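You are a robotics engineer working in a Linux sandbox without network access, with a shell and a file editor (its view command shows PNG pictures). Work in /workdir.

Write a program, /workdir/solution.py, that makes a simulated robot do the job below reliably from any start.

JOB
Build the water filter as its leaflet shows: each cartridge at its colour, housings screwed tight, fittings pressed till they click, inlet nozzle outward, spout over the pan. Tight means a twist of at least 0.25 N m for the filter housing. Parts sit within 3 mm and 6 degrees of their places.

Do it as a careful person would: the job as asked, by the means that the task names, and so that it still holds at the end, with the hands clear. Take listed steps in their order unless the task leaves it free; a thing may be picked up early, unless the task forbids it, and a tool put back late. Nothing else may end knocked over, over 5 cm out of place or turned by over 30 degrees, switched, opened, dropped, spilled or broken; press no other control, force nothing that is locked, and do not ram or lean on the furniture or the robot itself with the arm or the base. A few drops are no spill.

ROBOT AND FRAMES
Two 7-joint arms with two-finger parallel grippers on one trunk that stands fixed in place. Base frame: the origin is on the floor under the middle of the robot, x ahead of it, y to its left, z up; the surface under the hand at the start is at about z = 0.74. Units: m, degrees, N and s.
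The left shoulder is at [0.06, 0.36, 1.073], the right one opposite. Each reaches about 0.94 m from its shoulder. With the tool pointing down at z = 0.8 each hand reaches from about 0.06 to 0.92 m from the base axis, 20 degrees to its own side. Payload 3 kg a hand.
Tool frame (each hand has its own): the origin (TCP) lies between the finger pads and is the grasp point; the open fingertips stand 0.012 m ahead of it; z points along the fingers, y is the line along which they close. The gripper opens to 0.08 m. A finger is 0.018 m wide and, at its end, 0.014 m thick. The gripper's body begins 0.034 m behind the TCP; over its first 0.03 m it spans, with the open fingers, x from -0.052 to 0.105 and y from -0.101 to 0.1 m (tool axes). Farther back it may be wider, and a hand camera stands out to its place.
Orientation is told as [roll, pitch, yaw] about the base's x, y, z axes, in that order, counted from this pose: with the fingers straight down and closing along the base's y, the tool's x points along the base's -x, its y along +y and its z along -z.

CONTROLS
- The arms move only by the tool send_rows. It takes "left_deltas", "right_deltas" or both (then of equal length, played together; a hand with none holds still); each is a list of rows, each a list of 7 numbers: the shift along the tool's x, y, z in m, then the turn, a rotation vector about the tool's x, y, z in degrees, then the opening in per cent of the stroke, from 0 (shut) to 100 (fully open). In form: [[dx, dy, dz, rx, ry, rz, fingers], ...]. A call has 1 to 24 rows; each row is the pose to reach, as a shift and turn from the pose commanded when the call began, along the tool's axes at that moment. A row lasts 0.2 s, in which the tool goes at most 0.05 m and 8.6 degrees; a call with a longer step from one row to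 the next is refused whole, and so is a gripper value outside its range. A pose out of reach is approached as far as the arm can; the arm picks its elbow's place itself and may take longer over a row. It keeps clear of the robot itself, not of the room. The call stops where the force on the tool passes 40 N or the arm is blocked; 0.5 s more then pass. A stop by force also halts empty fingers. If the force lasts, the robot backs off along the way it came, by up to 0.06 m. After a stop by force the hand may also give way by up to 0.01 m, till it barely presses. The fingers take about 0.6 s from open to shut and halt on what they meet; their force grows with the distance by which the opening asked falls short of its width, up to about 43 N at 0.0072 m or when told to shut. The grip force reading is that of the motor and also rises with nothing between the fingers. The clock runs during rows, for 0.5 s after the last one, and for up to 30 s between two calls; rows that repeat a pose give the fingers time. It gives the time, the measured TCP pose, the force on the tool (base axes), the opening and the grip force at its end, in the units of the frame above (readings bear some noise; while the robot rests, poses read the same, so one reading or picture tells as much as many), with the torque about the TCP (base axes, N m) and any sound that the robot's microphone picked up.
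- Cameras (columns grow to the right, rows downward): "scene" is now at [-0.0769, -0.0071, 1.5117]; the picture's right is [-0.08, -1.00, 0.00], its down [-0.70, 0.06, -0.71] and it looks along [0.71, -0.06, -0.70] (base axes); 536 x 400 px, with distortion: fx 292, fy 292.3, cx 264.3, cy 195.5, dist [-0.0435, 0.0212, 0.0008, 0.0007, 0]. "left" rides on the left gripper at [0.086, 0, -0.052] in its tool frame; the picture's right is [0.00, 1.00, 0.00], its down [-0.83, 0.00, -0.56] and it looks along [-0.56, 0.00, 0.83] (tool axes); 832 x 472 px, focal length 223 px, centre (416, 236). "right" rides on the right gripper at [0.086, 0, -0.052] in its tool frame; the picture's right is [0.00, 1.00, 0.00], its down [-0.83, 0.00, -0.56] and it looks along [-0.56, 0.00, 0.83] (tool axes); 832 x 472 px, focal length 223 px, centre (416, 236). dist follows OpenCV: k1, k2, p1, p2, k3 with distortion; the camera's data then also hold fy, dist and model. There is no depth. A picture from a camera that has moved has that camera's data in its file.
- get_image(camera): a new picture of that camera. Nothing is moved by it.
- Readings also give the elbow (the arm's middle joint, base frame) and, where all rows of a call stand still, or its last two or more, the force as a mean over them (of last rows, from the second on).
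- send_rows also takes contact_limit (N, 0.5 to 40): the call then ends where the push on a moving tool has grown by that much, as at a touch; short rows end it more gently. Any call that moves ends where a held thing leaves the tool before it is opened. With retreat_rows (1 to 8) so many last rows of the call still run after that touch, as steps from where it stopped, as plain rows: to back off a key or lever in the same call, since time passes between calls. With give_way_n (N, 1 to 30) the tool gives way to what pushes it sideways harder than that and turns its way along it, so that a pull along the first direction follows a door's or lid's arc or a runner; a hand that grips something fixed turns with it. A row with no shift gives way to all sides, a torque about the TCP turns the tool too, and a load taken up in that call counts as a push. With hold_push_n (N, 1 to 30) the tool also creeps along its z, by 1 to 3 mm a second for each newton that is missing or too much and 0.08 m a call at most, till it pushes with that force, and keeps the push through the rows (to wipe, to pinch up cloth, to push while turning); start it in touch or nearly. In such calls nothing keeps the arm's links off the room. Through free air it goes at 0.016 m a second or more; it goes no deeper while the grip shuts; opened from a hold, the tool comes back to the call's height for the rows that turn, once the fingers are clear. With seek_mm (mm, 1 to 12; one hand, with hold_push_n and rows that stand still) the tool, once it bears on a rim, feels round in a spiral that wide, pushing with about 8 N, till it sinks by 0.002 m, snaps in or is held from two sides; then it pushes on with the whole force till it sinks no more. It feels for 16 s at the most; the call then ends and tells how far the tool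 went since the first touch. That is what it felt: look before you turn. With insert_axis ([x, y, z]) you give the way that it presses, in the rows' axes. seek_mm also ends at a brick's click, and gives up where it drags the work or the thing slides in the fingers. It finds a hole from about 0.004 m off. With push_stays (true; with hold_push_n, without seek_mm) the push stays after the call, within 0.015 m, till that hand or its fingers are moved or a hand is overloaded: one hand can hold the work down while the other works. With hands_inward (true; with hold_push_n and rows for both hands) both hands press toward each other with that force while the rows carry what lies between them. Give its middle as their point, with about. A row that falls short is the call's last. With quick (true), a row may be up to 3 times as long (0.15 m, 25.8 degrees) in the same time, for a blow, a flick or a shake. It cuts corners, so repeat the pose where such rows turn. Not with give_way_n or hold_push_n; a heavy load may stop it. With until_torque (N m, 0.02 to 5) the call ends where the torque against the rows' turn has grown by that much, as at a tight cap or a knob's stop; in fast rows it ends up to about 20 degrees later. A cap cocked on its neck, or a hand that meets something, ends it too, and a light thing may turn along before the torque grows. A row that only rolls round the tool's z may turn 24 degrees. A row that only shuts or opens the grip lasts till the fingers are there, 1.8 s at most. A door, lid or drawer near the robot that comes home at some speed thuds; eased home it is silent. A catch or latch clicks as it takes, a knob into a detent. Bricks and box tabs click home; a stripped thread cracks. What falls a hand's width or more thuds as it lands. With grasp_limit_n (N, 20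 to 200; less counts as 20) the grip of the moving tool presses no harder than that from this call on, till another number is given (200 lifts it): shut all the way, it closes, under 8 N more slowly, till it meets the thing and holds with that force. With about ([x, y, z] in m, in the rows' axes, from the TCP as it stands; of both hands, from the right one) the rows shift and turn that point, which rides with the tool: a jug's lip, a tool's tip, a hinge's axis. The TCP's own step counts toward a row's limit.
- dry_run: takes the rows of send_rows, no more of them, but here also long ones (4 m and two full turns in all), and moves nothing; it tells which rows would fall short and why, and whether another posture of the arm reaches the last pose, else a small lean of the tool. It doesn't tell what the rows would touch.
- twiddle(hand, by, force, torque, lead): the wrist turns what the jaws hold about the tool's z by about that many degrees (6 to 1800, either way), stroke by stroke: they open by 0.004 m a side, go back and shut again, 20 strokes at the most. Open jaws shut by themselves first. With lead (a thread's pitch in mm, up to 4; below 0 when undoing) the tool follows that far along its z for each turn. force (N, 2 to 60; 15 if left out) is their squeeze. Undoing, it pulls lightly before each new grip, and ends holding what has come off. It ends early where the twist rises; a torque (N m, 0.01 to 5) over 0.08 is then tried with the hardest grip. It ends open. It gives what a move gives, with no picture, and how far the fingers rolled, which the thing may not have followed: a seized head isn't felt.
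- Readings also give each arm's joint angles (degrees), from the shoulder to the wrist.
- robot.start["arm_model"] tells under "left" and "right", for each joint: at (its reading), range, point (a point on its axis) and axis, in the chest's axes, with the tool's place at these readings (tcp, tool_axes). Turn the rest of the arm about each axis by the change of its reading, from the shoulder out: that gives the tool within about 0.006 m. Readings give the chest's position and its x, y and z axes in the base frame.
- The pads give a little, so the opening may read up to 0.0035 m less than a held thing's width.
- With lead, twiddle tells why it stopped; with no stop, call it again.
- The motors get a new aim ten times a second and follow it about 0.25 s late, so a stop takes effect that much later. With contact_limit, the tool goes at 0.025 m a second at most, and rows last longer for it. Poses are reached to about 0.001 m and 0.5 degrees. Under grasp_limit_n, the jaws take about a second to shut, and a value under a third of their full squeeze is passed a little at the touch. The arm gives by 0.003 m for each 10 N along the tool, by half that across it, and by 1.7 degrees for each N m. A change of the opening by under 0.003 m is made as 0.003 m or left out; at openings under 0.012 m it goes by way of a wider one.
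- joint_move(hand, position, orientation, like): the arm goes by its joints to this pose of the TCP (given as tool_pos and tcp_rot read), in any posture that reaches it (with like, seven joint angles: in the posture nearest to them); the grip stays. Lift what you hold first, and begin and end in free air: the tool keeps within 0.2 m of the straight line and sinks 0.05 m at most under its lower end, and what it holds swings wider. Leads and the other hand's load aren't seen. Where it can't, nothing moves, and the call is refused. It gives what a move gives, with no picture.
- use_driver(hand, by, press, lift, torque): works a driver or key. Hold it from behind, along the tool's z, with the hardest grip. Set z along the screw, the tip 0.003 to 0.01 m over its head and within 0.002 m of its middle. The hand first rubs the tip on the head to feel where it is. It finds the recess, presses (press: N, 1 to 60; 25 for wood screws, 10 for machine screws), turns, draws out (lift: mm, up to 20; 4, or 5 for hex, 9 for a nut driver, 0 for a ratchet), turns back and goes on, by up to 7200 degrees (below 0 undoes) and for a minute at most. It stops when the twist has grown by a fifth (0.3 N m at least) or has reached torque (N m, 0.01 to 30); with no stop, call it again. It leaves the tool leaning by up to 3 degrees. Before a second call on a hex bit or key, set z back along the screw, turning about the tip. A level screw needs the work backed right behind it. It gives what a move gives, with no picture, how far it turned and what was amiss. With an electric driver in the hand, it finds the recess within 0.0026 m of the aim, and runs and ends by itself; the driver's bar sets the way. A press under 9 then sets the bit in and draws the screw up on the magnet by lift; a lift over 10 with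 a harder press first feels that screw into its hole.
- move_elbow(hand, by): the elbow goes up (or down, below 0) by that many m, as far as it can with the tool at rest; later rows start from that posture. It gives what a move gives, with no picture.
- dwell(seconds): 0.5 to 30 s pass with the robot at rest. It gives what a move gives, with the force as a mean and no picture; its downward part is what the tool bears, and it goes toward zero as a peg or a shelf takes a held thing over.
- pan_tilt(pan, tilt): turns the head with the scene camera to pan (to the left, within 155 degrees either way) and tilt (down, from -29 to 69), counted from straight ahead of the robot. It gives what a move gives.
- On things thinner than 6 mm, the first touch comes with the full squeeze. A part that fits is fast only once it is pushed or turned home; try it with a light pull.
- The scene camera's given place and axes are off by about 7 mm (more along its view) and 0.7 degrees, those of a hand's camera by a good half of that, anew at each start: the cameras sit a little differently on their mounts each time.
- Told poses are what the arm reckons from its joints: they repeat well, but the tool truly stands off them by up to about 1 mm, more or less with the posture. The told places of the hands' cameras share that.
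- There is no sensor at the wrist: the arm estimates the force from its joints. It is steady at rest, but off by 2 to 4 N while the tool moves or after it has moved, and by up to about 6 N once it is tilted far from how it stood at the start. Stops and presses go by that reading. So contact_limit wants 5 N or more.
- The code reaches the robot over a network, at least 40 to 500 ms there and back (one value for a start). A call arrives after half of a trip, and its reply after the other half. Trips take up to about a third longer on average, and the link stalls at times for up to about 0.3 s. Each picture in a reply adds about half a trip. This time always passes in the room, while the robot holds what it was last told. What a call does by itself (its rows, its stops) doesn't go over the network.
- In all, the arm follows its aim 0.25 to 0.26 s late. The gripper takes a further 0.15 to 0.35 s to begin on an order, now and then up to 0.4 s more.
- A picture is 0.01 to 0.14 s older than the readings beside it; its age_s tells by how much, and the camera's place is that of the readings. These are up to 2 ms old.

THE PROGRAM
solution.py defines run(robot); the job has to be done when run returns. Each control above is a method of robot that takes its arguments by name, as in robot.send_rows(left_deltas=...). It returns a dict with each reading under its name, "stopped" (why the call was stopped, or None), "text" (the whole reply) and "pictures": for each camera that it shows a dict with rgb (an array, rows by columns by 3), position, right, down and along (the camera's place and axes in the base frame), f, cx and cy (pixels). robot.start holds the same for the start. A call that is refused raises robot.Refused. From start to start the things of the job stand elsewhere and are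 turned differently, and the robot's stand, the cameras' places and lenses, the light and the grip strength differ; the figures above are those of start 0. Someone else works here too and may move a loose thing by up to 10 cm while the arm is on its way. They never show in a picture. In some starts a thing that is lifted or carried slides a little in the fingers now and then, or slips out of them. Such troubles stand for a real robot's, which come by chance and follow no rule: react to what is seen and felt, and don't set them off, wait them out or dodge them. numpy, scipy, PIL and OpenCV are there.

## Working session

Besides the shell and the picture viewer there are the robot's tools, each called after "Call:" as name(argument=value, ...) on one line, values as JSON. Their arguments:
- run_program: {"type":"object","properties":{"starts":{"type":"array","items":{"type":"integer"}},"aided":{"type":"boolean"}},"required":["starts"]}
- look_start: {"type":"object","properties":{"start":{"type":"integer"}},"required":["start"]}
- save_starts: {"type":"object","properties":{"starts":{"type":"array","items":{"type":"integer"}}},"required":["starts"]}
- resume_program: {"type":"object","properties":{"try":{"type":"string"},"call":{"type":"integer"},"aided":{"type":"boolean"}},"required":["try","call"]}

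Start 0 reads:
time_s: 0.0
left_tool_pos: [0.518, 0.1013, 1.0393]
left_tcp_rot: [0.0, 0.0, 0.0]
left_contact_force: [0.0, 0.0, 0.0]
left_ft_torque: [0.0, 0.0, 0.0]
left_finger_gap: 0.08
left_grip_force: 0.0
left_joint angles: [21.5, -1.7, 7.9, 125.4, 0.3, 56.2, 29.3]
left_elbow: [0.123, 0.323, 1.3911]
right_tool_pos: [0.5053, -0.358, 1.1073]
right_tcp_rot: [0.0, 0.0, 0.0]
right_contact_force: [0.0, 0.0, 0.0]
right_ft_torque: [0.0, 0.0, 0.0]
right_finger_gap: 0.08
right_grip_force: 0.1
right_joint angles: [0.4, -19.3, -0.1, 133.8, 0.0, 65.5, 0.2]
right_elbow: [0.0339, -0.36, 1.3991]
chest position: [0.0001, -0.0003, 1.073]
chest axes: [[1.0, 0.0004, 0.0], [-0.0004, 1.0, 0.0], [0.0, 0.0, 1.0]]
head pan, tilt: [-4.7, 44.7]
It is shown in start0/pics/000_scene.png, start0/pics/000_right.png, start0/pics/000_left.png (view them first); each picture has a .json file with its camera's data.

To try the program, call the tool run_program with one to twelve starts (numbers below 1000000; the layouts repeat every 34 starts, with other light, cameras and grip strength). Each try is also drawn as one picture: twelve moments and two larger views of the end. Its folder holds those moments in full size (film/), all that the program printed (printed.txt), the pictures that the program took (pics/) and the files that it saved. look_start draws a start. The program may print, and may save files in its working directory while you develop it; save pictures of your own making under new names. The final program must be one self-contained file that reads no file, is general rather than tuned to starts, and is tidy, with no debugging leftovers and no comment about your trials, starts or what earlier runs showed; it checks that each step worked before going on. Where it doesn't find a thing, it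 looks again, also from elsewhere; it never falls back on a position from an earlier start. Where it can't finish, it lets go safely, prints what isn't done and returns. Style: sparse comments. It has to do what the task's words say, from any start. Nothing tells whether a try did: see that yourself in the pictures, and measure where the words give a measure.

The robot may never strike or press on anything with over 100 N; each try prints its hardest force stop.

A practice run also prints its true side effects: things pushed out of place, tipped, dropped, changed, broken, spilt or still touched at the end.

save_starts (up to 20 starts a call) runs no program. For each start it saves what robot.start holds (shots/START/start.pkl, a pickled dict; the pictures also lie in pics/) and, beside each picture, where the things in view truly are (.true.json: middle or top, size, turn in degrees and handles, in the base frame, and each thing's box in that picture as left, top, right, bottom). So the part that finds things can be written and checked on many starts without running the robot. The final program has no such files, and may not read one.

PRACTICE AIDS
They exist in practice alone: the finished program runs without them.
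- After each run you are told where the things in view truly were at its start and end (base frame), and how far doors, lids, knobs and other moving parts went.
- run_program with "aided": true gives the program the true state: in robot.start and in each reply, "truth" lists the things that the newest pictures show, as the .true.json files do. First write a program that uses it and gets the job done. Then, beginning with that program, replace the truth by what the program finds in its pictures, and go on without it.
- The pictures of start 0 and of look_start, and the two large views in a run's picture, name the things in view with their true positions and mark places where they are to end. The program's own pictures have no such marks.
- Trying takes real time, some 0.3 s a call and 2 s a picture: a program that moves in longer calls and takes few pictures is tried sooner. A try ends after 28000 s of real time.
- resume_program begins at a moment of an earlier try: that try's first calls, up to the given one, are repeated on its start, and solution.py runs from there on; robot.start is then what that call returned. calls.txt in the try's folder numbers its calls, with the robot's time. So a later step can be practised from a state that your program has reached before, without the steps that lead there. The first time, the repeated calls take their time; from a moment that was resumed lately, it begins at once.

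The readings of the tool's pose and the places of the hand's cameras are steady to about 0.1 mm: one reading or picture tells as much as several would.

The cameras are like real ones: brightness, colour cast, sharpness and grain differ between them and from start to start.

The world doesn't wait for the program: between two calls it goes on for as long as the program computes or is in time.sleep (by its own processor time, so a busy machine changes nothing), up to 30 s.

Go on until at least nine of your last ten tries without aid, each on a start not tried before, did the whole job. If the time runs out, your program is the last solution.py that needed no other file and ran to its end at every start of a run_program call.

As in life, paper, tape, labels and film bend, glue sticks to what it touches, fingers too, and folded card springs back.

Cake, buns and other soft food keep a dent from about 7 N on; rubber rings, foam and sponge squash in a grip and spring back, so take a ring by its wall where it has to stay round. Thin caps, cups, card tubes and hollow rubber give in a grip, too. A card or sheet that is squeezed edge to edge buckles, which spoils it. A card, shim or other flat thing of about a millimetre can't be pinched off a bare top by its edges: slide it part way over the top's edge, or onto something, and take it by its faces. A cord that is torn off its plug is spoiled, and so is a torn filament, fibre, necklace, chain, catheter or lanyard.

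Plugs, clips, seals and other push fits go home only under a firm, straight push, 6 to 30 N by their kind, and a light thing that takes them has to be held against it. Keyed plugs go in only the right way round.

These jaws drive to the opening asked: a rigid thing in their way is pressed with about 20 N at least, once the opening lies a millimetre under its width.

```bash
cd /workdir; ls -laR . | head -50; cat start0/pics/*.json | head -150
```

```text
.:
total 16
drwxr-xr-x  4 agent agent 4096 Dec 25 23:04 .
drwxr-xr-x 22 root  root  4096 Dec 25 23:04 ..
drwxr-xr-x  2 agent agent 4096 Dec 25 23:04 pics
drwxr-xr-x  3 agent agent 4096 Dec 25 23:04 start0

./pics:
total 8
drwxr-xr-x 2 agent agent 4096 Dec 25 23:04 .
drwxr-xr-x 4 agent agent 4096 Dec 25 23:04 ..

./start0:
total 12
drwxr-xr-x 3 agent agent 4096 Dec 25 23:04 .
drwxr-xr-x 4 agent agent 4096 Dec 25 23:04 ..
drwxr-xr-x 2 agent agent 4096 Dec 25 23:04 pics

./start0/pics:
total 1452
drwxr-xr-x 2 agent agent   4096 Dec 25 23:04 .
drwxr-xr-x 3 agent agent   4096 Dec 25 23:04 ..
-rw-r--r-- 1 agent agent    196 Jan  1  1970 000_left.json
-rw-r--r-- 1 agent agent 610443 Jan  1  1970 000_left.png
-rw-r--r-- 1 agent agent    197 Jan  1  1970 000_right.json
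-rw-r--r-- 1 agent agent 559866 Jan  1  1970 000_right.png
-rw-r--r-- 1 agent agent    277 Jan  1  1970 000_scene.json
-rw-r--r-- 1 agent agent 289478 Jan  1  1970 000_scene.png
{"position": [0.4318, 0.1016, 1.0919], "right": [-0.001, 1.0, -0.0022], "down": [0.8266, 0.0022, 0.5629], "along": [0.5629, -0.0013, -0.8266], "f": 223.4, "cx": 416.0, "cy": 236.0, "age_s": 0.025}{"position": [0.4193, -0.3591, 1.1586], "right": [-0.0008, 1.0, -0.0017], "down": [0.8265, 0.0016, 0.5629], "along": [0.5629, -0.001, -0.8265], "f": 223.4, "cx": 416.0, "cy": 236.0, "age_s": 0.028}{"position": [-0.0769, -0.0071, 1.5117], "right": [-0.0811, -0.9967, 0.0], "down": [-0.7006, 0.057, -0.7113], "along": [0.709, -0.0577, -0.7029], "f": 292.0, "cx": 264.3, "cy": 195.5, "fy": 292.3, "dist": [-0.0435, 0.0212, 0.0008, 0.0007, 0], "model": "radial", "age_s": 0.026}
```

View /workdir/start0/pics/000_scene.png

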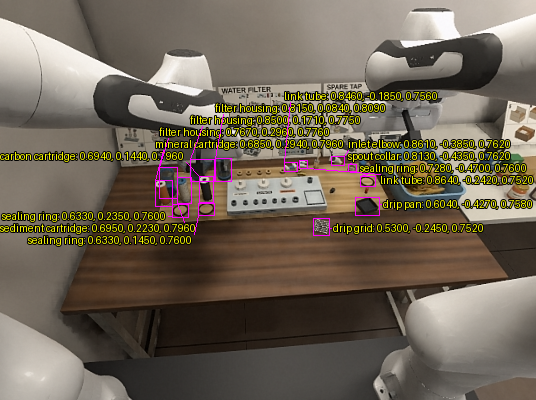

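View /workdir/start0/pics/000_left.png

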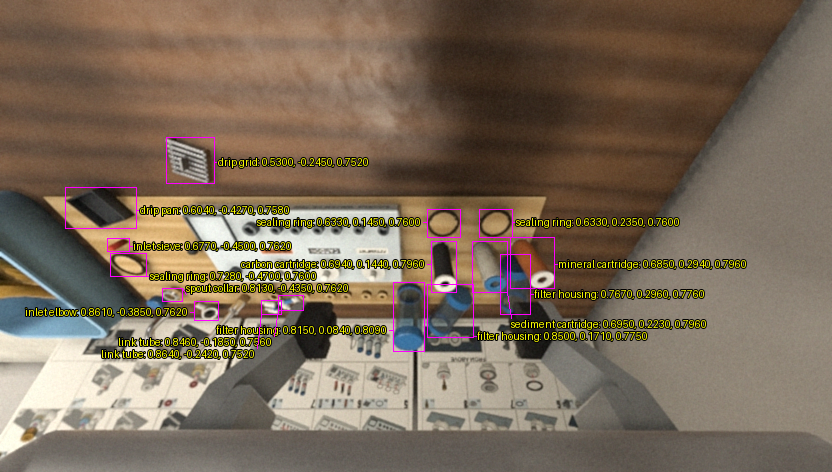

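View /workdir/start0/pics/000_right.png

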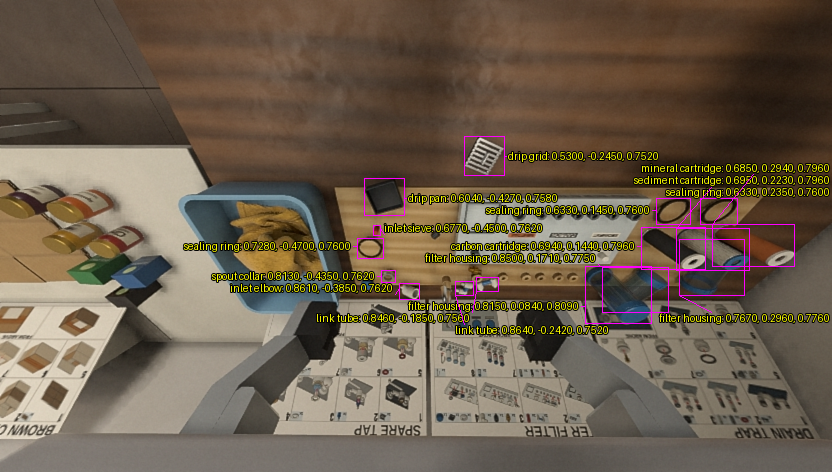

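Call:
save_starts(starts=[0,1,2,3,4,5,6,7,8,9,10,11,12,13,14,15,16,17,18,19])

```text
shots/0: start.pkl, pics/000_scene.true.json, pics/000_right.true.json, pics/000_left.true.json
shots/1: start.pkl, pics/000_scene.true.json, pics/000_right.true.json, pics/000_left.true.json
shots/2: start.pkl, pics/000_scene.true.json, pics/000_right.true.json, pics/000_left.true.json
shots/3: start.pkl, pics/000_scene.true.json, pics/000_right.true.json, pics/000_left.true.json
shots/4: start.pkl, pics/000_scene.true.json, pics/000_right.true.json, pics/000_left.true.json
shots/5: start.pkl, pics/000_scene.true.json, pics/000_right.true.json, pics/000_left.true.json
shots/6: start.pkl, pics/000_scene.true.json, pics/000_right.true.json, pics/000_left.true.json
shots/7: start.pkl, pics/000_scene.true.json, pics/000_right.true.json, pics/000_left.true.json
shots/8: start.pkl, pics/000_scene.true.json, pics/000_right.true.json, pics/000_left.true.json
shots/9: start.pkl, pics/000_scene.true.json, pics/000_right.true.json, pics/000_left.true.json
shots/10: start.pkl, pics/000_scene.true.json, pics/000_right.true.json, pics/000_left.true.json
shots/11: start.pkl, pics/000_scene.true.json, pics/000_right.true.json, pics/000_left.true.json
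shots/12: start.pkl, pics/000_scene.true.json, pics/000_right.true.json, pics/000_left.true.json
shots/13: start.pkl, pics/000_scene.true.json, pics/000_right.true.json, pics/000_left.true.json
shots/14: start.pkl, pics/000_scene.true.json, pics/000_right.true.json, pics/000_left.true.json
shots/15: start.pkl, pics/000_scene.true.json, pics/000_right.true.json, pics/000_left.true.json
shots/16: start.pkl, pics/000_scene.true.json, pics/000_right.true.json, pics/000_left.true.json
shots/17: start.pkl, pics/000_scene.true.json, pics/000_right.true.json, pics/000_left.true.json
shots/18: start.pkl, pics/000_scene.true.json, pics/000_right.true.json, pics/000_left.true.json
shots/19: start.pkl, pics/000_scene.true.json, pics/000_right.true.json, pics/000_left.true.json
```

```bash
cd /workdir; nproc; free -g; python3 -V; python3 -c "
import numpy, scipy, cv2, PIL; print(numpy.__version__, scipy.__version__, cv2.__version__, PIL.__version__)"; pip list 2>/dev/null | head -80
```

```text
2
               total        used        free      shared  buff/cache   available
Mem:               3           0           3           0           0           3
Swap:              0           0           0
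Python 3.13.15
2.3.5 1.16.1 4.12.0 12.3.0
```

```bash
cd /workdir; ls shots/0 shots/0/pics; python3 -c "
import pickle, json
s=pickle.load(open('shots/0/start.pkl','rb'))
for k,v in s.items():
    if k=='pictures':
        for c,p in v.items(): print(c,{kk:(vv.shape if hasattr(vv,'shape') and kk=='rgb' else vv) for kk,vv in p.items()})
    else: print(k,':',v)
"; cat shots/0/pics/000_scene.true.json; echo; cat shots/0/pics/000_left.true.json
```

```text
shots/0:
pics
start.pkl

shots/0/pics:
000_left.json
000_left.png
000_left.true.json
000_right.json
000_right.png
000_right.true.json
000_scene.json
000_scene.png
000_scene.true.json
stopped : None
text : time_s: 0.0
left_tool_pos: [0.518, 0.1013, 1.0393]
left_tcp_rot: [0.0, 0.0, 0.0]
left_contact_force: [0.0, 0.0, 0.0]
left_ft_torque: [0.0, 0.0, 0.0]
left_finger_gap: 0.08
left_grip_force: 0.0
left_joint angles: [21.5, -1.7, 7.9, 125.4, 0.3, 56.2, 29.3]
left_elbow: [0.123, 0.323, 1.3911]
right_tool_pos: [0.5053, -0.358, 1.1073]
right_tcp_rot: [0.0, 0.0, 0.0]
right_contact_force: [0.0, 0.0, 0.0]
right_ft_torque: [0.0, 0.0, 0.0]
right_finger_gap: 0.08
right_grip_force: 0.1
right_joint angles: [0.4, -19.3, -0.1, 133.8, 0.0, 65.5, 0.2]
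right_elbow: [0.0339, -0.36, 1.3991]
chest position: [0.0001, -0.0003, 1.073]
chest axes: [[1.0, 0.0004, 0.0], [-0.0004, 1.0, 0.0], [0.0, 0.0, 1.0]]
head pan, tilt: [-4.7, 44.7]
time_s : 0.0
left_tool_pos : [0.518, 0.1013, 1.0393]
left_tcp_rot : [0.0, 0.0, 0.0]
left_contact_force : [0.0, 0.0, 0.0]
left_ft_torque : [0.0, 0.0, 0.0]
left_finger_gap : 0.08
left_grip_force : 0.0
left_joint angles : [21.5, -1.7, 7.9, 125.4, 0.3, 56.2, 29.3]
left_elbow : [0.123, 0.323, 1.3911]
right_tool_pos : [0.5053, -0.358, 1.1073]
right_tcp_rot : [0.0, 0.0, 0.0]
right_contact_force : [0.0, 0.0, 0.0]
right_ft_torque : [0.0, 0.0, 0.0]
right_finger_gap : 0.08
right_grip_force : 0.1
right_joint angles : [0.4, -19.3, -0.1, 133.8, 0.0, 65.5, 0.2]
right_elbow : [0.0339, -0.36, 1.3991]
chest position : [0.0001, -0.0003, 1.073]
chest axes : [[1.0, 0.0004, 0.0], [-0.0004, 1.0, 0.0], [0.0, 0.0, 1.0]]
head pan, tilt : [-4.7, 44.7]
scene {'position': array([-0.0769, -0.0071,  1.5117]), 'right': array([-0.0811, -0.9967,  0.    ]), 'down': array([-0.7006,  0.057 , -0.7113]), 'along': array([ 0.709 , -0.0577, -0.7029]), 'f': 292.0, 'cx': 264.3, 'cy': 195.5, 'fy': 292.3, 'dist': array([-0.0435,  0.0212,  0.0008,  0.0007,  0.    ]), 'model': 'radial', 'age_s': 0.026, 'rgb': (400, 536, 3)}
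right {'position': array([ 0.4193, -0.3591,  1.1586]), 'right': array([-8.0e-04,  1.0e+00, -1.7e-03]), 'down': array([0.8265, 0.0016, 0.5629]), 'along': array([ 0.5629, -0.001 , -0.8265]), 'f': 223.4, 'cx': 416.0, 'cy': 236.0, 'age_s': 0.028, 'rgb': (472, 832, 3)}
left {'position': array([0.4318, 0.1016, 1.0919]), 'right': array([-0.001 ,  1.    , -0.0022]), 'down': array([0.8266, 0.0022, 0.5629]), 'along': array([ 0.5629, -0.0013, -0.8266]), 'f': 223.4, 'cx': 416.0, 'cy': 236.0, 'age_s': 0.025, 'rgb': (472, 832, 3)}
arm_model : {'left': {'at': [21.49, -1.68, 7.92, 125.44, 0.29, 56.24, 29.27], 'range': [[-164.0, 164.0], [-99.0, 99.0], [-164.0, 164.0], [6.0, 174.0], [-164.0, 164.0], [-33.0, 179.0], [-209.0, 119.0]], 'point': [[0.06, 0.36, 0.0], [0.06, 0.36, 0.0], [0.0514, 0.3634, 0.3159], [0.1232, 0.3229, 0.3183], [0.4415, 0.1441, 0.1734], [0.4415, 0.1441, 0.1734], [0.5182, 0.1011, 0.0663]], 'axis': [[0.0, 0.0, -1.0], [0.3664, 0.9305, 0.0], [0.0273, -0.0108, -0.9996], [0.4911, 0.8711, 0.004], [-0.7252, 0.4062, 0.5559], [0.4886, 0.8725, -0.0002], [0.0003, 0.0, 1.0]], 'slides': [False, False, False, False, False, False, False], 'tcp': [0.5182, 0.1011, -0.0337], 'tool_axes': [[-1.0, -0.0004, 0.0003], [-0.0004, 1.0, 0.0], [-0.0003, 0.0, -1.0]]}, 'right': {'at': [0.36, -19.3, -0.13, 133.8, -0.04, 65.51, 0.24], 'range': [[-164.0, 164.0], [-99.0, 99.0], [-164.0, 164.0], [6.0, 174.0], [-164.0, 164.0], [-33.0, 179.0], [-209.0, 119.0]], 'point': [[0.06, -0.36, 0.0], [0.06, -0.36, 0.0], [-0.0444, -0.3607, 0.2982], [0.0334, -0.3604, 0.3255], [0.4171, -0.3587, 0.2414], [0.4171, -0.3587, 0.2414], [0.505, -0.3583, 0.1343]], 'axis': [[0.0, 0.0, 1.0], [-0.0063, 1.0, 0.0], [-0.3305, -0.0021, 0.9438], [-0.0041, 1.0, 0.0008], [0.91, 0.004, -0.4147], [-0.0044, 1.0, 0.0001], [-0.0002, 0.0001,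 -1.0]], 'slides': [False, False, False, False, False, False, False], 'tcp': [0.505, -0.3583, 0.0343], 'tool_axes': [[-1.0, -0.0002, 0.0002], [-0.0002, 1.0, 0.0001], [-0.0002, 0.0001, -1.0]]}}
{"time_s": 0.0, "things": [{"name": "sealing ring", "centre": [0.633, 0.235, 0.76], "size": [0.054, 0.054, 0.004], "yaw": -90.0, "tilt": 0, "foot_top_z": [0.758, 0.762], "box": [172, 204, 188, 217]}, {"name": "sediment cartridge", "centre": [0.695, 0.223, 0.796], "size": [0.032, 0.032, 0.095], "yaw": -84.0, "tilt": 0, "foot_top_z": [0.749, 0.844], "box": [177, 177, 191, 203]}, {"name": "sealing ring", "centre": [0.633, 0.145, 0.76], "size": [0.054, 0.054, 0.004], "yaw": -90.0, "tilt": 0, "foot_top_z": [0.758, 0.762], "box": [198, 203, 214, 215]}, {"name": "carbon cartridge", "centre": [0.694, 0.144, 0.796], "size": [0.032, 0.032, 0.095], "yaw": 2.0, "tilt": 0, "foot_top_z": [0.749, 0.844], "box": [199, 176, 213, 202]}, {"name": "sealing ring", "centre": [0.728, -0.47, 0.76], "size": [0.054, 0.054, 0.004], "yaw": -90.0, "tilt": 0, "foot_top_z": [0.758, 0.762], "box": [360, 176, 375, 186]}, {"name": "mineral cartridge", "centre": [0.685, 0.294, 0.796], "size": [0.032, 0.032, 0.095], "yaw": -90.0, "tilt": 0, "foot_top_z": [0.749, 0.844], "box": [155, 180, 172, 206]}, {"name": "inlet sieve", "centre": [0.677, -0.45, 0.762], "size": [0.011, 0.011, 0.026], "yaw": -178.0, "tilt": 0, "foot_top_z": [0.749, 0.775]}, {"name": "drip pan", "centre": [0.604, -0.427, 0.758], "size": [0.056, 0.06, 0.018], "yaw": 17.0, "tilt": 0, "foot_top_z": [0.749, 0.767], "box": [355, 197, 379, 215]}, {"name": "drip grid", "centre": [0.53, -0.245, 0.752], "size": [0.048, 0.052, 0.025], "yaw": -112.0, "tilt": 0, "foot_top_z": [0.74, 0.765], "box": [313, 218, 329, 235]}, {"name": "spout collar", "centre": [0.813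, -0.435, 0.762], "size": [0.033, 0.033, 0.009], "yaw": -90.0, "tilt": 0, "foot_top_z": [0.758, 0.767], "box": [348, 164, 356, 171]}, {"name": "filter housing", "centre": [0.767, 0.296, 0.776], "size": [0.055, 0.055, 0.121], "yaw": 18.0, "tilt": 90, "foot_top_z": [0.748, 0.804], "box": [159, 167, 177, 198]}, {"name": "filter housing", "centre": [0.85, 0.171, 0.775], "size": [0.055, 0.055, 0.121], "yaw": 0.0, "tilt": 88, "foot_top_z": [0.745, 0.804], "box": [190, 159, 214, 181]}, {"name": "filter housing", "centre": [0.815, 0.084, 0.809], "size": [0.055, 0.055, 0.121], "yaw": -90.0, "tilt": 0, "foot_top_z": [0.749, 0.87], "box": [215, 158, 231, 181]}, {"name": "link tube", "centre": [0.846, -0.185, 0.756], "size": [0.051, 0.015, 0.031], "yaw": -69.0, "tilt": 90, "foot_top_z": [0.749, 0.764], "box": [284, 162, 297, 171]}, {"name": "link tube", "centre": [0.864, -0.242, 0.752], "size": [0.051, 0.015, 0.031], "yaw": 165.0, "tilt": 90, "foot_top_z": [0.738, 0.766], "box": [299, 160, 307, 168]}, {"name": "inlet elbow", "centre": [0.861, -0.385, 0.762], "size": [0.044, 0.027, 0.04], "yaw": 30.0, "tilt": 131, "foot_top_z": [0.736, 0.788], "box": [331, 156, 344, 165]}]}
{"time_s": 0.0, "things": [{"name": "sealing ring", "centre": [0.633, 0.235, 0.76], "size": [0.054, 0.054, 0.004], "yaw": -90.0, "tilt": 0, "foot_top_z": [0.758, 0.762], "box": [479, 209, 512, 237]}, {"name": "sediment cartridge", "centre": [0.695, 0.223, 0.796], "size": [0.032, 0.032, 0.095], "yaw": -84.0, "tilt": 0, "foot_top_z": [0.749, 0.844], "box": [472, 241, 507, 292]}, {"name": "sealing ring", "centre": [0.633, 0.145, 0.76], "size": [0.054, 0.054, 0.004], "yaw": -90.0, "tilt": 0, "foot_top_z": [0.758, 0.762], "box": [427, 209, 460, 237]}, {"name": "carbon cartridge", "centre": [0.694, 0.144, 0.796], "size":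 [0.032, 0.032, 0.095], "yaw": 2.0, "tilt": 0, "foot_top_z": [0.749, 0.844], "box": [431, 241, 456, 292]}, {"name": "sealing ring", "centre": [0.728, -0.47, 0.76], "size": [0.054, 0.054, 0.004], "yaw": -90.0, "tilt": 0, "foot_top_z": [0.758, 0.762], "box": [110, 253, 146, 276]}, {"name": "mineral cartridge", "centre": [0.685, 0.294, 0.796], "size": [0.032, 0.032, 0.095], "yaw": -90.0, "tilt": 0, "foot_top_z": [0.749, 0.844], "box": [510, 237, 554, 288]}, {"name": "inlet sieve", "centre": [0.677, -0.45, 0.762], "size": [0.011, 0.011, 0.026], "yaw": -178.0, "tilt": 0, "foot_top_z": [0.749, 0.775], "box": [107, 238, 129, 251]}, {"name": "drip pan", "centre": [0.604, -0.427, 0.758], "size": [0.056, 0.06, 0.018], "yaw": 17.0, "tilt": 0, "foot_top_z": [0.749, 0.767], "box": [65, 187, 136, 228]}, {"name": "drip grid", "centre": [0.53, -0.245, 0.752], "size": [0.048, 0.052, 0.025], "yaw": -112.0, "tilt": 0, "foot_top_z": [0.74, 0.765], "box": [166, 137, 214, 183]}, {"name": "spout collar", "centre": [0.813, -0.435, 0.762], "size": [0.033, 0.033, 0.009], "yaw": -90.0, "tilt": 0, "foot_top_z": [0.758, 0.767], "box": [162, 288, 182, 301]}, {"name": "filter housing", "centre": [0.767, 0.296, 0.776], "size": [0.055, 0.055, 0.121], "yaw": 18.0, "tilt": 90, "foot_top_z": [0.748, 0.804], "box": [500, 254, 530, 314]}, {"name": "filter housing", "centre": [0.85, 0.171, 0.775], "size": [0.055, 0.055, 0.121], "yaw": 0.0, "tilt": 88, "foot_top_z": [0.745, 0.804], "box": [427, 284, 473, 337]}, {"name": "filter housing", "centre": [0.815, 0.084, 0.809], "size": [0.055, 0.055, 0.121], "yaw": -90.0, "tilt": 0, "foot_top_z": [0.749, 0.87], "box": [393, 282, 424, 351]}, {"name": "link tube", "centre": [0.846, -0.185, 0.756], "size": [0.051, 0.015, 0.031], "yaw": -69.0, "tilt": 90, "foot_top_z": [0.749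, 0.764], "box": [278, 295, 303, 310]}, {"name": "link tube", "centre": [0.864, -0.242, 0.752], "size": [0.051, 0.015, 0.031], "yaw": 165.0, "tilt": 90, "foot_top_z": [0.738, 0.766], "box": [261, 300, 281, 314]}, {"name": "inlet elbow", "centre": [0.861, -0.385, 0.762], "size": [0.044, 0.027, 0.04], "yaw": 30.0, "tilt": 131, "foot_top_z": [0.736, 0.788], "box": [194, 301, 218, 320]}]}
```

```bash
cd /workdir; python3 -c "
import pickle, json
for i in range(20):
    s=pickle.load(open(f'shots/{i}/start.pkl','rb'))
    print('=== ',i, s['left_tool_pos'], s['right_tool_pos'], s['chest position'], s['head pan, tilt'])
    seen={}
    for c in ['scene','left','right']:
        for t in json.load(open(f'shots/{i}/pics/000_{c}.true.json'))['things']:
            seen[(t['name'],tuple(t['centre']))]=t
    if i<5:
      for k in sorted(seen):
        t=seen[k]; print('  ',t['name'],t['centre'],t['size'],t['yaw'],t['tilt'],t['foot_top_z'], {kk:v for kk,v in t.items() if kk not in ('name','centre','size','yaw','tilt','foot_top_z','box')})
"
python3 -c "
from PIL import Image
ims=[Image.open(f'/workdir/shots/{i}/pics/000_scene.png') for i in range(12)]
W=Image.new('RGB',(536*3,400*4))
for k,im in enumerate(ims): W.paste(im,((k%3)*536,(k//3)*400))
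W.save('/tmp/m.png')
"
```

```text
===  0 [0.518, 0.1013, 1.0393] [0.5053, -0.358, 1.1073] [0.0001, -0.0003, 1.073] [-4.7, 44.7]
   carbon cartridge [0.694, 0.144, 0.796] [0.032, 0.032, 0.095] 2.0 0 [0.749, 0.844] {}
   drip grid [0.53, -0.245, 0.752] [0.048, 0.052, 0.025] -112.0 0 [0.74, 0.765] {}
   drip pan [0.604, -0.427, 0.758] [0.056, 0.06, 0.018] 17.0 0 [0.749, 0.767] {}
   filter housing [0.767, 0.296, 0.776] [0.055, 0.055, 0.121] 18.0 90 [0.748, 0.804] {}
   filter housing [0.815, 0.084, 0.809] [0.055, 0.055, 0.121] -90.0 0 [0.749, 0.87] {}
   filter housing [0.85, 0.171, 0.775] [0.055, 0.055, 0.121] 0.0 88 [0.745, 0.804] {}
   inlet elbow [0.861, -0.385, 0.762] [0.044, 0.027, 0.04] 30.0 131 [0.736, 0.788] {}
   inlet sieve [0.677, -0.45, 0.762] [0.011, 0.011, 0.026] -178.0 0 [0.749, 0.775] {}
   link tube [0.846, -0.185, 0.756] [0.051, 0.015, 0.031] -69.0 90 [0.749, 0.764] {}
   link tube [0.864, -0.242, 0.752] [0.051, 0.015, 0.031] 165.0 90 [0.738, 0.766] {}
   mineral cartridge [0.685, 0.294, 0.796] [0.032, 0.032, 0.095] -90.0 0 [0.749, 0.844] {}
   sealing ring [0.633, 0.145, 0.76] [0.054, 0.054, 0.004] -90.0 0 [0.758, 0.762] {}
   sealing ring [0.633, 0.235, 0.76] [0.054, 0.054, 0.004] -90.0 0 [0.758, 0.762] {}
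   sealing ring [0.728, -0.47, 0.76] [0.054, 0.054, 0.004] -90.0 0 [0.758, 0.762] {}
   sediment cartridge [0.695, 0.223, 0.796] [0.032, 0.032, 0.095] -84.0 0 [0.749, 0.844] {}
   spout collar [0.813, -0.435, 0.762] [0.033, 0.033, 0.009] -90.0 0 [0.758, 0.767] {}
===  1 [0.4765, 0.2218, 1.0247] [0.4789, -0.2362, 1.0919] [-0.0, -0.0001, 1.0728] [-2.2, 45.3]
   carbon cartridge [0.668, 0.224, 0.796] [0.032, 0.032, 0.095] -90.0 0 [0.749, 0.844] {}
   drip grid [0.431, -0.213, 0.752] [0.048, 0.052, 0.025] -154.0 0 [0.74, 0.765] {}
   drip pan [0.593, -0.25, 0.758] [0.056, 0.06, 0.018] -90.0 0 [0.749, 0.767] {}
   filter housing [0.807, 0.269, 0.776] [0.055, 0.055, 0.121] 0.0 99 [0.735, 0.817] {}
   filter housing [0.811, 0.35, 0.774] [0.055, 0.055, 0.121] -103.0 97 [0.73, 0.818] {}
   filter housing [0.852, 0.126, 0.767] [0.055, 0.055, 0.121] 0.0 90 [0.739, 0.795] {}
   inlet elbow [0.699, -0.279, 0.76] [0.044, 0.027, 0.04] -115.0 90 [0.741, 0.779] {}
   inlet sieve [0.803, -0.33, 0.762] [0.011, 0.011, 0.026] -160.0 0 [0.749, 0.775] {}
   link tube [0.804, 0.025, 0.756] [0.051, 0.015, 0.031] -94.0 90 [0.749, 0.764] {}
   link tube [0.826, -0.121, 0.751] [0.051, 0.015, 0.031] -111.0 67 [0.736, 0.765] {}
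   mineral cartridge [0.727, 0.38, 0.796] [0.032, 0.032, 0.095] 10.0 0 [0.749, 0.844] {}
   sealing ring [0.583, 0.245, 0.76] [0.054, 0.054, 0.004] -90.0 0 [0.758, 0.762] {}
   sealing ring [0.583, 0.335, 0.76] [0.054, 0.054, 0.004] -90.0 0 [0.758, 0.762] {}
   sealing ring [0.678, -0.37, 0.76] [0.054, 0.054, 0.004] -90.0 0 [0.758, 0.762] {}
   sediment cartridge [0.668, 0.32, 0.796] [0.032, 0.032, 0.095] -172.0 0 [0.749, 0.844] {}
   spout collar [0.763, -0.335, 0.762] [0.033, 0.033, 0.009] -90.0 0 [0.758, 0.767] {}
===  2 [0.6419, 0.223, 1.0459] [0.6143, -0.2806, 1.0161] [-0.0001, -0.0, 1.0731] [-2.8, 43.3]
   carbon cartridge [0.699, 0.22, 0.796] [0.032, 0.032, 0.095] 44.0 0 [0.749, 0.844] {}
   drip grid [0.556, -0.374, 0.761] [0.048, 0.052, 0.025] 26.0 0 [0.749, 0.774] {}
   drip pan [0.577, -0.283, 0.758] [0.056, 0.06, 0.018] 116.0 0 [0.749, 0.767] {}
   filter housing [0.765, 0.272, 0.809] [0.055, 0.055, 0.121] -90.0 0 [0.749, 0.87] {}
   filter housing [0.783, 0.371, 0.775] [0.055, 0.055, 0.121] 0.0 89 [0.746, 0.804] {}
   filter housing [0.79, 0.166, 0.775] [0.055, 0.055, 0.121] 0.0 89 [0.746, 0.804] {}
   inlet elbow [0.716, -0.282, 0.76] [0.044, 0.027, 0.04] -17.0 90 [0.741, 0.779] {}
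   inlet sieve [0.802, -0.405, 0.762] [0.011, 0.011, 0.026] -179.0 0 [0.749, 0.775] {}
   link tube [0.811, 0.024, 0.753] [0.051, 0.015, 0.031] -166.0 82 [0.737, 0.768] {}
   link tube [0.837, 0.07, 0.747] [0.051, 0.015, 0.031] -159.0 90 [0.74, 0.755] {}
   mineral cartridge [0.668, 0.36, 0.796] [0.032, 0.032, 0.095] -90.0 0 [0.749, 0.844] {}
   sealing ring [0.583, 0.245, 0.76] [0.054, 0.054, 0.004] -90.0 0 [0.758, 0.762] {}
   sealing ring [0.583, 0.335, 0.76] [0.054, 0.054, 0.004] -90.0 0 [0.758, 0.762] {}
   sealing ring [0.678, -0.37, 0.76] [0.054, 0.054, 0.004] -90.0 0 [0.758, 0.762] {}
   sediment cartridge [0.702, 0.284, 0.796] [0.032, 0.032, 0.095] -152.0 0 [0.749, 0.844] {}
   spout collar [0.763, -0.335, 0.762] [0.033, 0.033, 0.009] -90.0 0 [0.758, 0.767] {}
===  3 [0.5307, 0.1262, 1.0985] [0.4983, -0.2908, 1.0796] [-0.0, 0.0, 1.0731] [-7.3, 48.0]
   carbon cartridge [0.668, 0.224, 0.796] [0.032, 0.032, 0.095] -90.0 0 [0.749, 0.844] {}
   drip grid [0.531, -0.348, 0.757] [0.048, 0.052, 0.025] 180.0 12 [0.74, 0.774] {}
   drip pan [0.437, -0.148, 0.749] [0.056, 0.06, 0.018] 105.0 0 [0.74, 0.758] {}
   filter housing [0.734, 0.38, 0.775] [0.055, 0.055, 0.121] 90.0 89 [0.746, 0.804] {}
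   filter housing [0.759, 0.255, 0.776] [0.055, 0.055, 0.121] 0.0 90 [0.748, 0.804] {}
   filter housing [0.765, 0.184, 0.809] [0.055, 0.055, 0.121] -90.0 0 [0.749, 0.87] {}
   inlet elbow [0.819, -0.393, 0.754] [0.044, 0.027, 0.04] -7.0 89 [0.738, 0.77] {}
   inlet sieve [0.735, -0.272, 0.762] [0.011, 0.011, 0.026] -149.0 0 [0.749, 0.775] {}
   link tube [0.747, 0.003, 0.756] [0.051, 0.015, 0.031] 103.0 90 [0.749, 0.764] {}
   link tube [0.833, 0.034, 0.747] [0.051, 0.015, 0.031] -103.0 90 [0.74, 0.755] {}
   mineral cartridge [0.668, 0.36, 0.796] [0.032, 0.032, 0.095] -90.0 0 [0.749, 0.844] {}
   sealing ring [0.583, 0.245, 0.76] [0.054, 0.054, 0.004] -90.0 0 [0.758, 0.762] {}
   sealing ring [0.583, 0.335, 0.76] [0.054, 0.054, 0.004] -90.0 0 [0.758, 0.762] {}
   sealing ring [0.678, -0.37, 0.76] [0.054, 0.054, 0.004] -90.0 0 [0.758, 0.762] {}
   sediment cartridge [0.678, 0.279, 0.796] [0.032, 0.032, 0.095] 88.0 0 [0.749, 0.844] {}
   spout collar [0.763, -0.335, 0.762] [0.033, 0.033, 0.009] -90.0 0 [0.758, 0.767] {}
===  4 [0.4659, 0.2294, 1.0658] [0.483, -0.2243, 1.1047] [0.0, -0.0, 1.073] [13.1, 40.6]
   carbon cartridge [0.668, 0.274, 0.796] [0.032, 0.032, 0.095] -90.0 0 [0.749, 0.844] {}
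   drip grid [0.423, -0.133, 0.752] [0.048, 0.052, 0.025] -95.0 0 [0.74, 0.765] {}
   drip pan [0.614, -0.233, 0.758] [0.056, 0.06, 0.018] 25.0 0 [0.749, 0.767] {}
   filter housing [0.756, 0.351, 0.776] [0.055, 0.055, 0.121] -1.0 90 [0.748, 0.804] {}
   filter housing [0.777, 0.444, 0.775] [0.055, 0.055, 0.121] 90.0 91 [0.746, 0.804] {}
   filter housing [0.841, 0.215, 0.768] [0.055, 0.055, 0.121] -10.0 90 [0.729, 0.807] {}
   inlet elbow [0.789, -0.226, 0.76] [0.044, 0.027, 0.04] -161.0 90 [0.741, 0.779] {}
   inlet sieve [0.725, -0.354, 0.762] [0.011, 0.011, 0.026] 33.0 0 [0.749, 0.775] {}
   link tube [0.751, 0.062, 0.756] [0.051, 0.015, 0.031] -117.0 90 [0.749, 0.764] {}
   link tube [0.761, -0.1, 0.756] [0.051, 0.015, 0.031] 171.0 90 [0.749, 0.764] {}
   mineral cartridge [0.668, 0.41, 0.796] [0.032, 0.032, 0.095] -90.0 0 [0.749, 0.844] {}
   sealing ring [0.583, 0.295, 0.76] [0.054, 0.054, 0.004] -90.0 0 [0.758, 0.762] {}
   sealing ring [0.583, 0.385, 0.76] [0.054, 0.054, 0.004] -90.0 0 [0.758, 0.762] {}
   sealing ring [0.678, -0.32, 0.76] [0.054, 0.054, 0.004] -90.0 0 [0.758, 0.762] {}
   sediment cartridge [0.661, 0.332, 0.796] [0.032, 0.032, 0.095] 87.0 0 [0.749, 0.844] {}
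   spout collar [0.763, -0.285, 0.762] [0.033, 0.033, 0.009] -90.0 0 [0.758, 0.767] {}
===  5 [0.5156, 0.148, 1.0466] [0.4654, -0.2293, 1.0612] [0.0001, 0.0001, 1.0729] [-3.7, 43.9]
===  6 [0.6144, 0.1004, 1.0714] [0.5245, -0.416, 1.0965] [-0.0001, 0.0, 1.073] [-7.1, 33.5]
===  7 [0.5805, 0.315, 1.0872] [0.5916, -0.1008, 1.0691] [-0.0001, 0.0001, 1.073] [9.6, 47.8]
===  8 [0.5527, 0.1972, 1.0813] [0.5643, -0.2868, 1.0466] [-0.0001, 0.0001, 1.0728] [-5.4, 43.4]
===  9 [0.585, 0.249, 1.0781] [0.4638, -0.264, 1.0037] [0.0001, -0.0001, 1.0729] [-0.4, 43.9]
===  10 [0.4968, 0.199, 1.0566] [0.5462, -0.3389, 1.1015] [0.0002, 0.0001, 1.073] [0.9, 47.3]
===  11 [0.6075, 0.2716, 1.0164] [0.5203, -0.2398, 1.1033] [-0.0, -0.0001, 1.073] [0.4, 45.8]
===  12 [0.6564, 0.211, 1.1001] [0.5634, -0.2745, 1.0475] [-0.0, 0.0001, 1.073] [-4.6, 46.4]
===  13 [0.6295, 0.2257, 1.013] [0.5195, -0.2706, 1.0184] [-0.0001, 0.0002, 1.0731] [-3.3, 43.3]
===  14 [0.6684, 0.1966, 1.0818] [0.5021, -0.3403, 1.0275] [0.0001, 0.0001, 1.0731] [-4.1, 44.9]
===  15 [0.5237, 0.254, 1.0202] [0.5317, -0.162, 1.0398] [-0.0, 0.0001, 1.073] [5.3, 47.0]
===  16 [0.6475, 0.1798, 1.076] [0.4531, -0.317, 1.0572] [-0.0, 0.0, 1.0729] [-3.7, 44.9]
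===  17 [0.5201, 0.3623, 1.028] [0.4823, -0.179, 1.004] [0.0001, -0.0, 1.073] [-0.9, 51.5]
===  18 [0.4835, 0.1928, 1.0701] [0.6611, -0.1797, 0.9992] [-0.0001, 0.0001, 1.0729] [3.1, 44.1]
===  19 [0.5818, 0.1901, 1.0304] [0.6235, -0.2771, 1.047] [0.0001, -0.0001, 1.073] [-1.4, 44.3]
```

View /tmp/m.png

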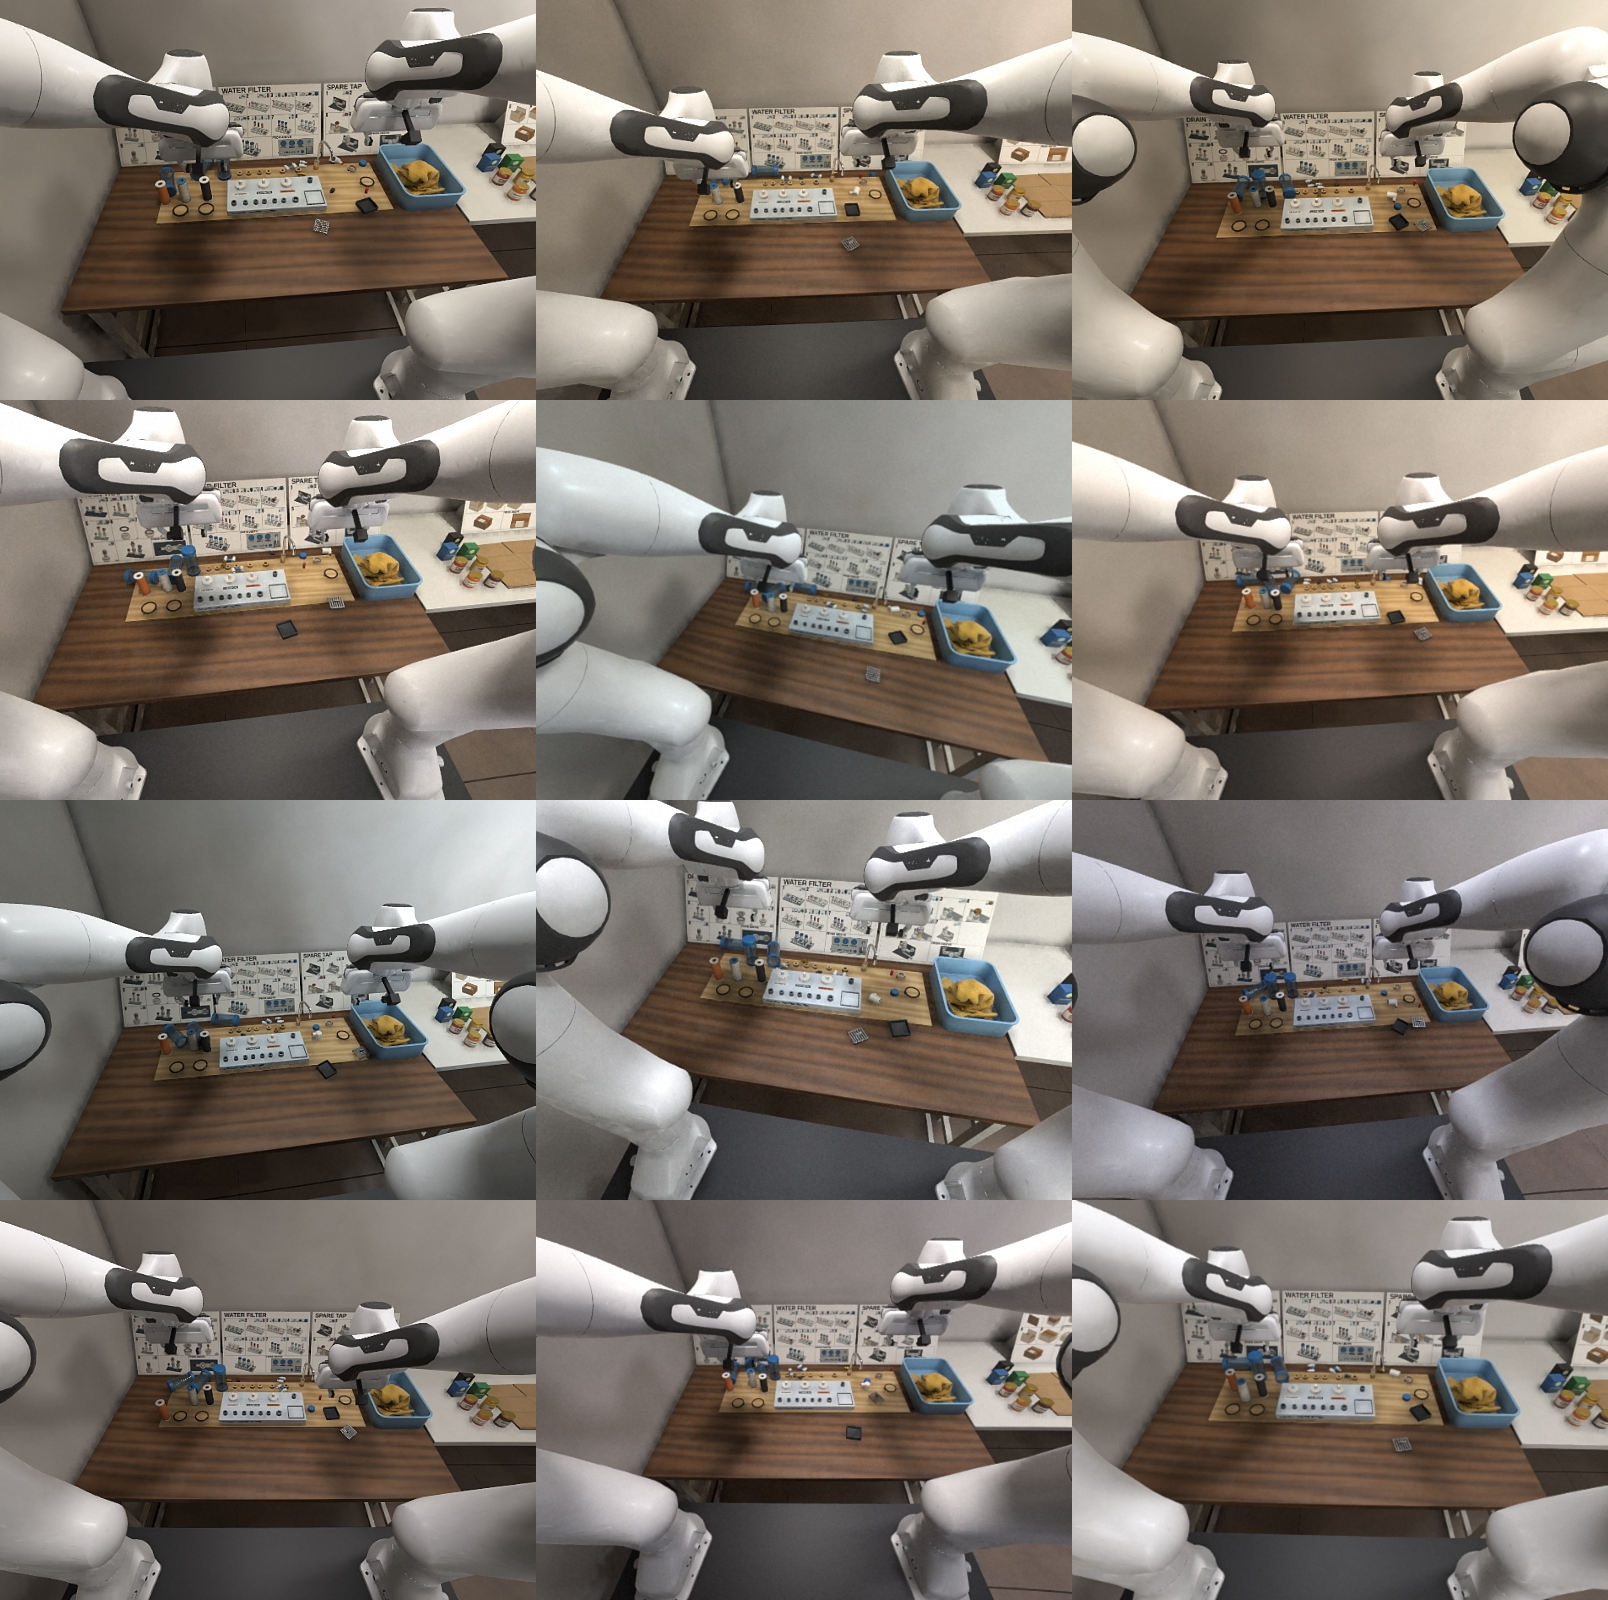

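```bash
mkdir -p /workdir/dev && cd /workdir && cat > dev/base.py <<'EOF'
import numpy as np, cv2, pickle
from scipy.spatial.transform import Rotation as Rot

R0 = np.diag([-1.0, 1.0, -1.0])

def rpy(r, p, y):
    return Rot.from_euler('xyz', [r, p, y], degrees=True).as_matrix() @ R0

def to_rpy(R):
    return Rot.from_matrix(R @ R0).as_euler('xyz', degrees=True)

class Arm:
    def __init__(s, robot, side):
        s.robot, s.side = robot, side
        s.read(robot.start)
        s.p, s.R = s.mp.copy(), s.mR.copy()
        s.g = 100.0 * s.gap / 0.08
    def read(s, r):
        s.r = r
        s.mp = np.array(r[s.side + '_tool_pos']); s.mR = rpy(*r[s.side + '_tcp_rot'])
        s.gap = r[s.side + '_finger_gap']; s.F = np.array(r[s.side + '_contact_force'])
    def rows(s, p, R, g, v=0.045, w=8.0):
        d = s.R.T @ (np.array(p) - s.p); rv = Rot.from_matrix(s.R.T @ R).as_rotvec(degrees=True)
        n = max(1, int(np.ceil(max(np.linalg.norm(d) / v, np.linalg.norm(rv) / w))))
        return [list(map(float, [*(d * k / n), *(rv * k / n), g])) for k in range(1, n + 1)]
    def move(s, p=None, R=None, g=None, v=0.045, w=8.0, **kw):
        p = s.p if p is None else np.array(p, float); R = s.R if R is None else R
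        if g is not None: s.g = g
        while True:
            rows = s.rows(p, R, s.g, v, w)
            part = rows[:24]
            r = s.robot.send_rows(**{s.side + '_deltas': part}, **kw)
            s.read(r)
            if r['stopped']:
                print('stopped', r['stopped']); s.p, s.R = s.mp.copy(), s.mR.copy(); return r
            s.p = s.p + s.R @ np.array(part[-1][:3]); s.R = s.R @ Rot.from_rotvec(part[-1][3:6], degrees=True).as_matrix()
            if len(rows) <= 24: return r
    def pic(s, name=None):
        r = s.robot.get_image(camera=s.side)
        P = r['pictures'][s.side]
        if name:
            pickle.dump({'pic': P, 'truth': r.get('truth'), 'text': r['text']}, open(name + '.pkl', 'wb'))
        return P
EOF
cat dev/base.py > solution.py; cat >> solution.py <<'EOF'

def run(robot):
    L, Rr = Arm(robot, 'left'), Arm(robot, 'right')
    print(robot.start.get('truth'))
    r = L.move([0.45, 0.35, 1.05]); print(r['text']); print(r.keys(), r['pictures'].keys())
    r = Rr.move([0.6, -0.1, 1.05], rpy(0, -35, 0)); print(r['text'])
    r = robot.get_image(camera='right'); print(r['text']); print(r.keys())
    for p, a in [([0.8, -0.1, 1.0], -45), ([0.85, -0.03, 0.98], -45), ([0.85, -0.17, 0.98], -45), ([0.85, -0.17, 0.90], -45), ([0.85, -0.03, 0.90], -45)]:
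        r = Rr.move(p, rpy(0, a, 0)); print(r['text'])
        Rr.pic()
    Rr.move([0.7, -0.1, 1.0], rpy(0, 0, 0))
    for p in [[0.68, -0.1, 0.92], [0.68, -0.2, 0.88], [0.68, -0.35, 0.88], [0.8, -0.4, 0.9], [0.8, -0.2, 0.92]]:
        r = Rr.move(p, rpy(0, 20, 0)); print(r['text'])
        Rr.pic()
EOF
```

```text
(no output)
```

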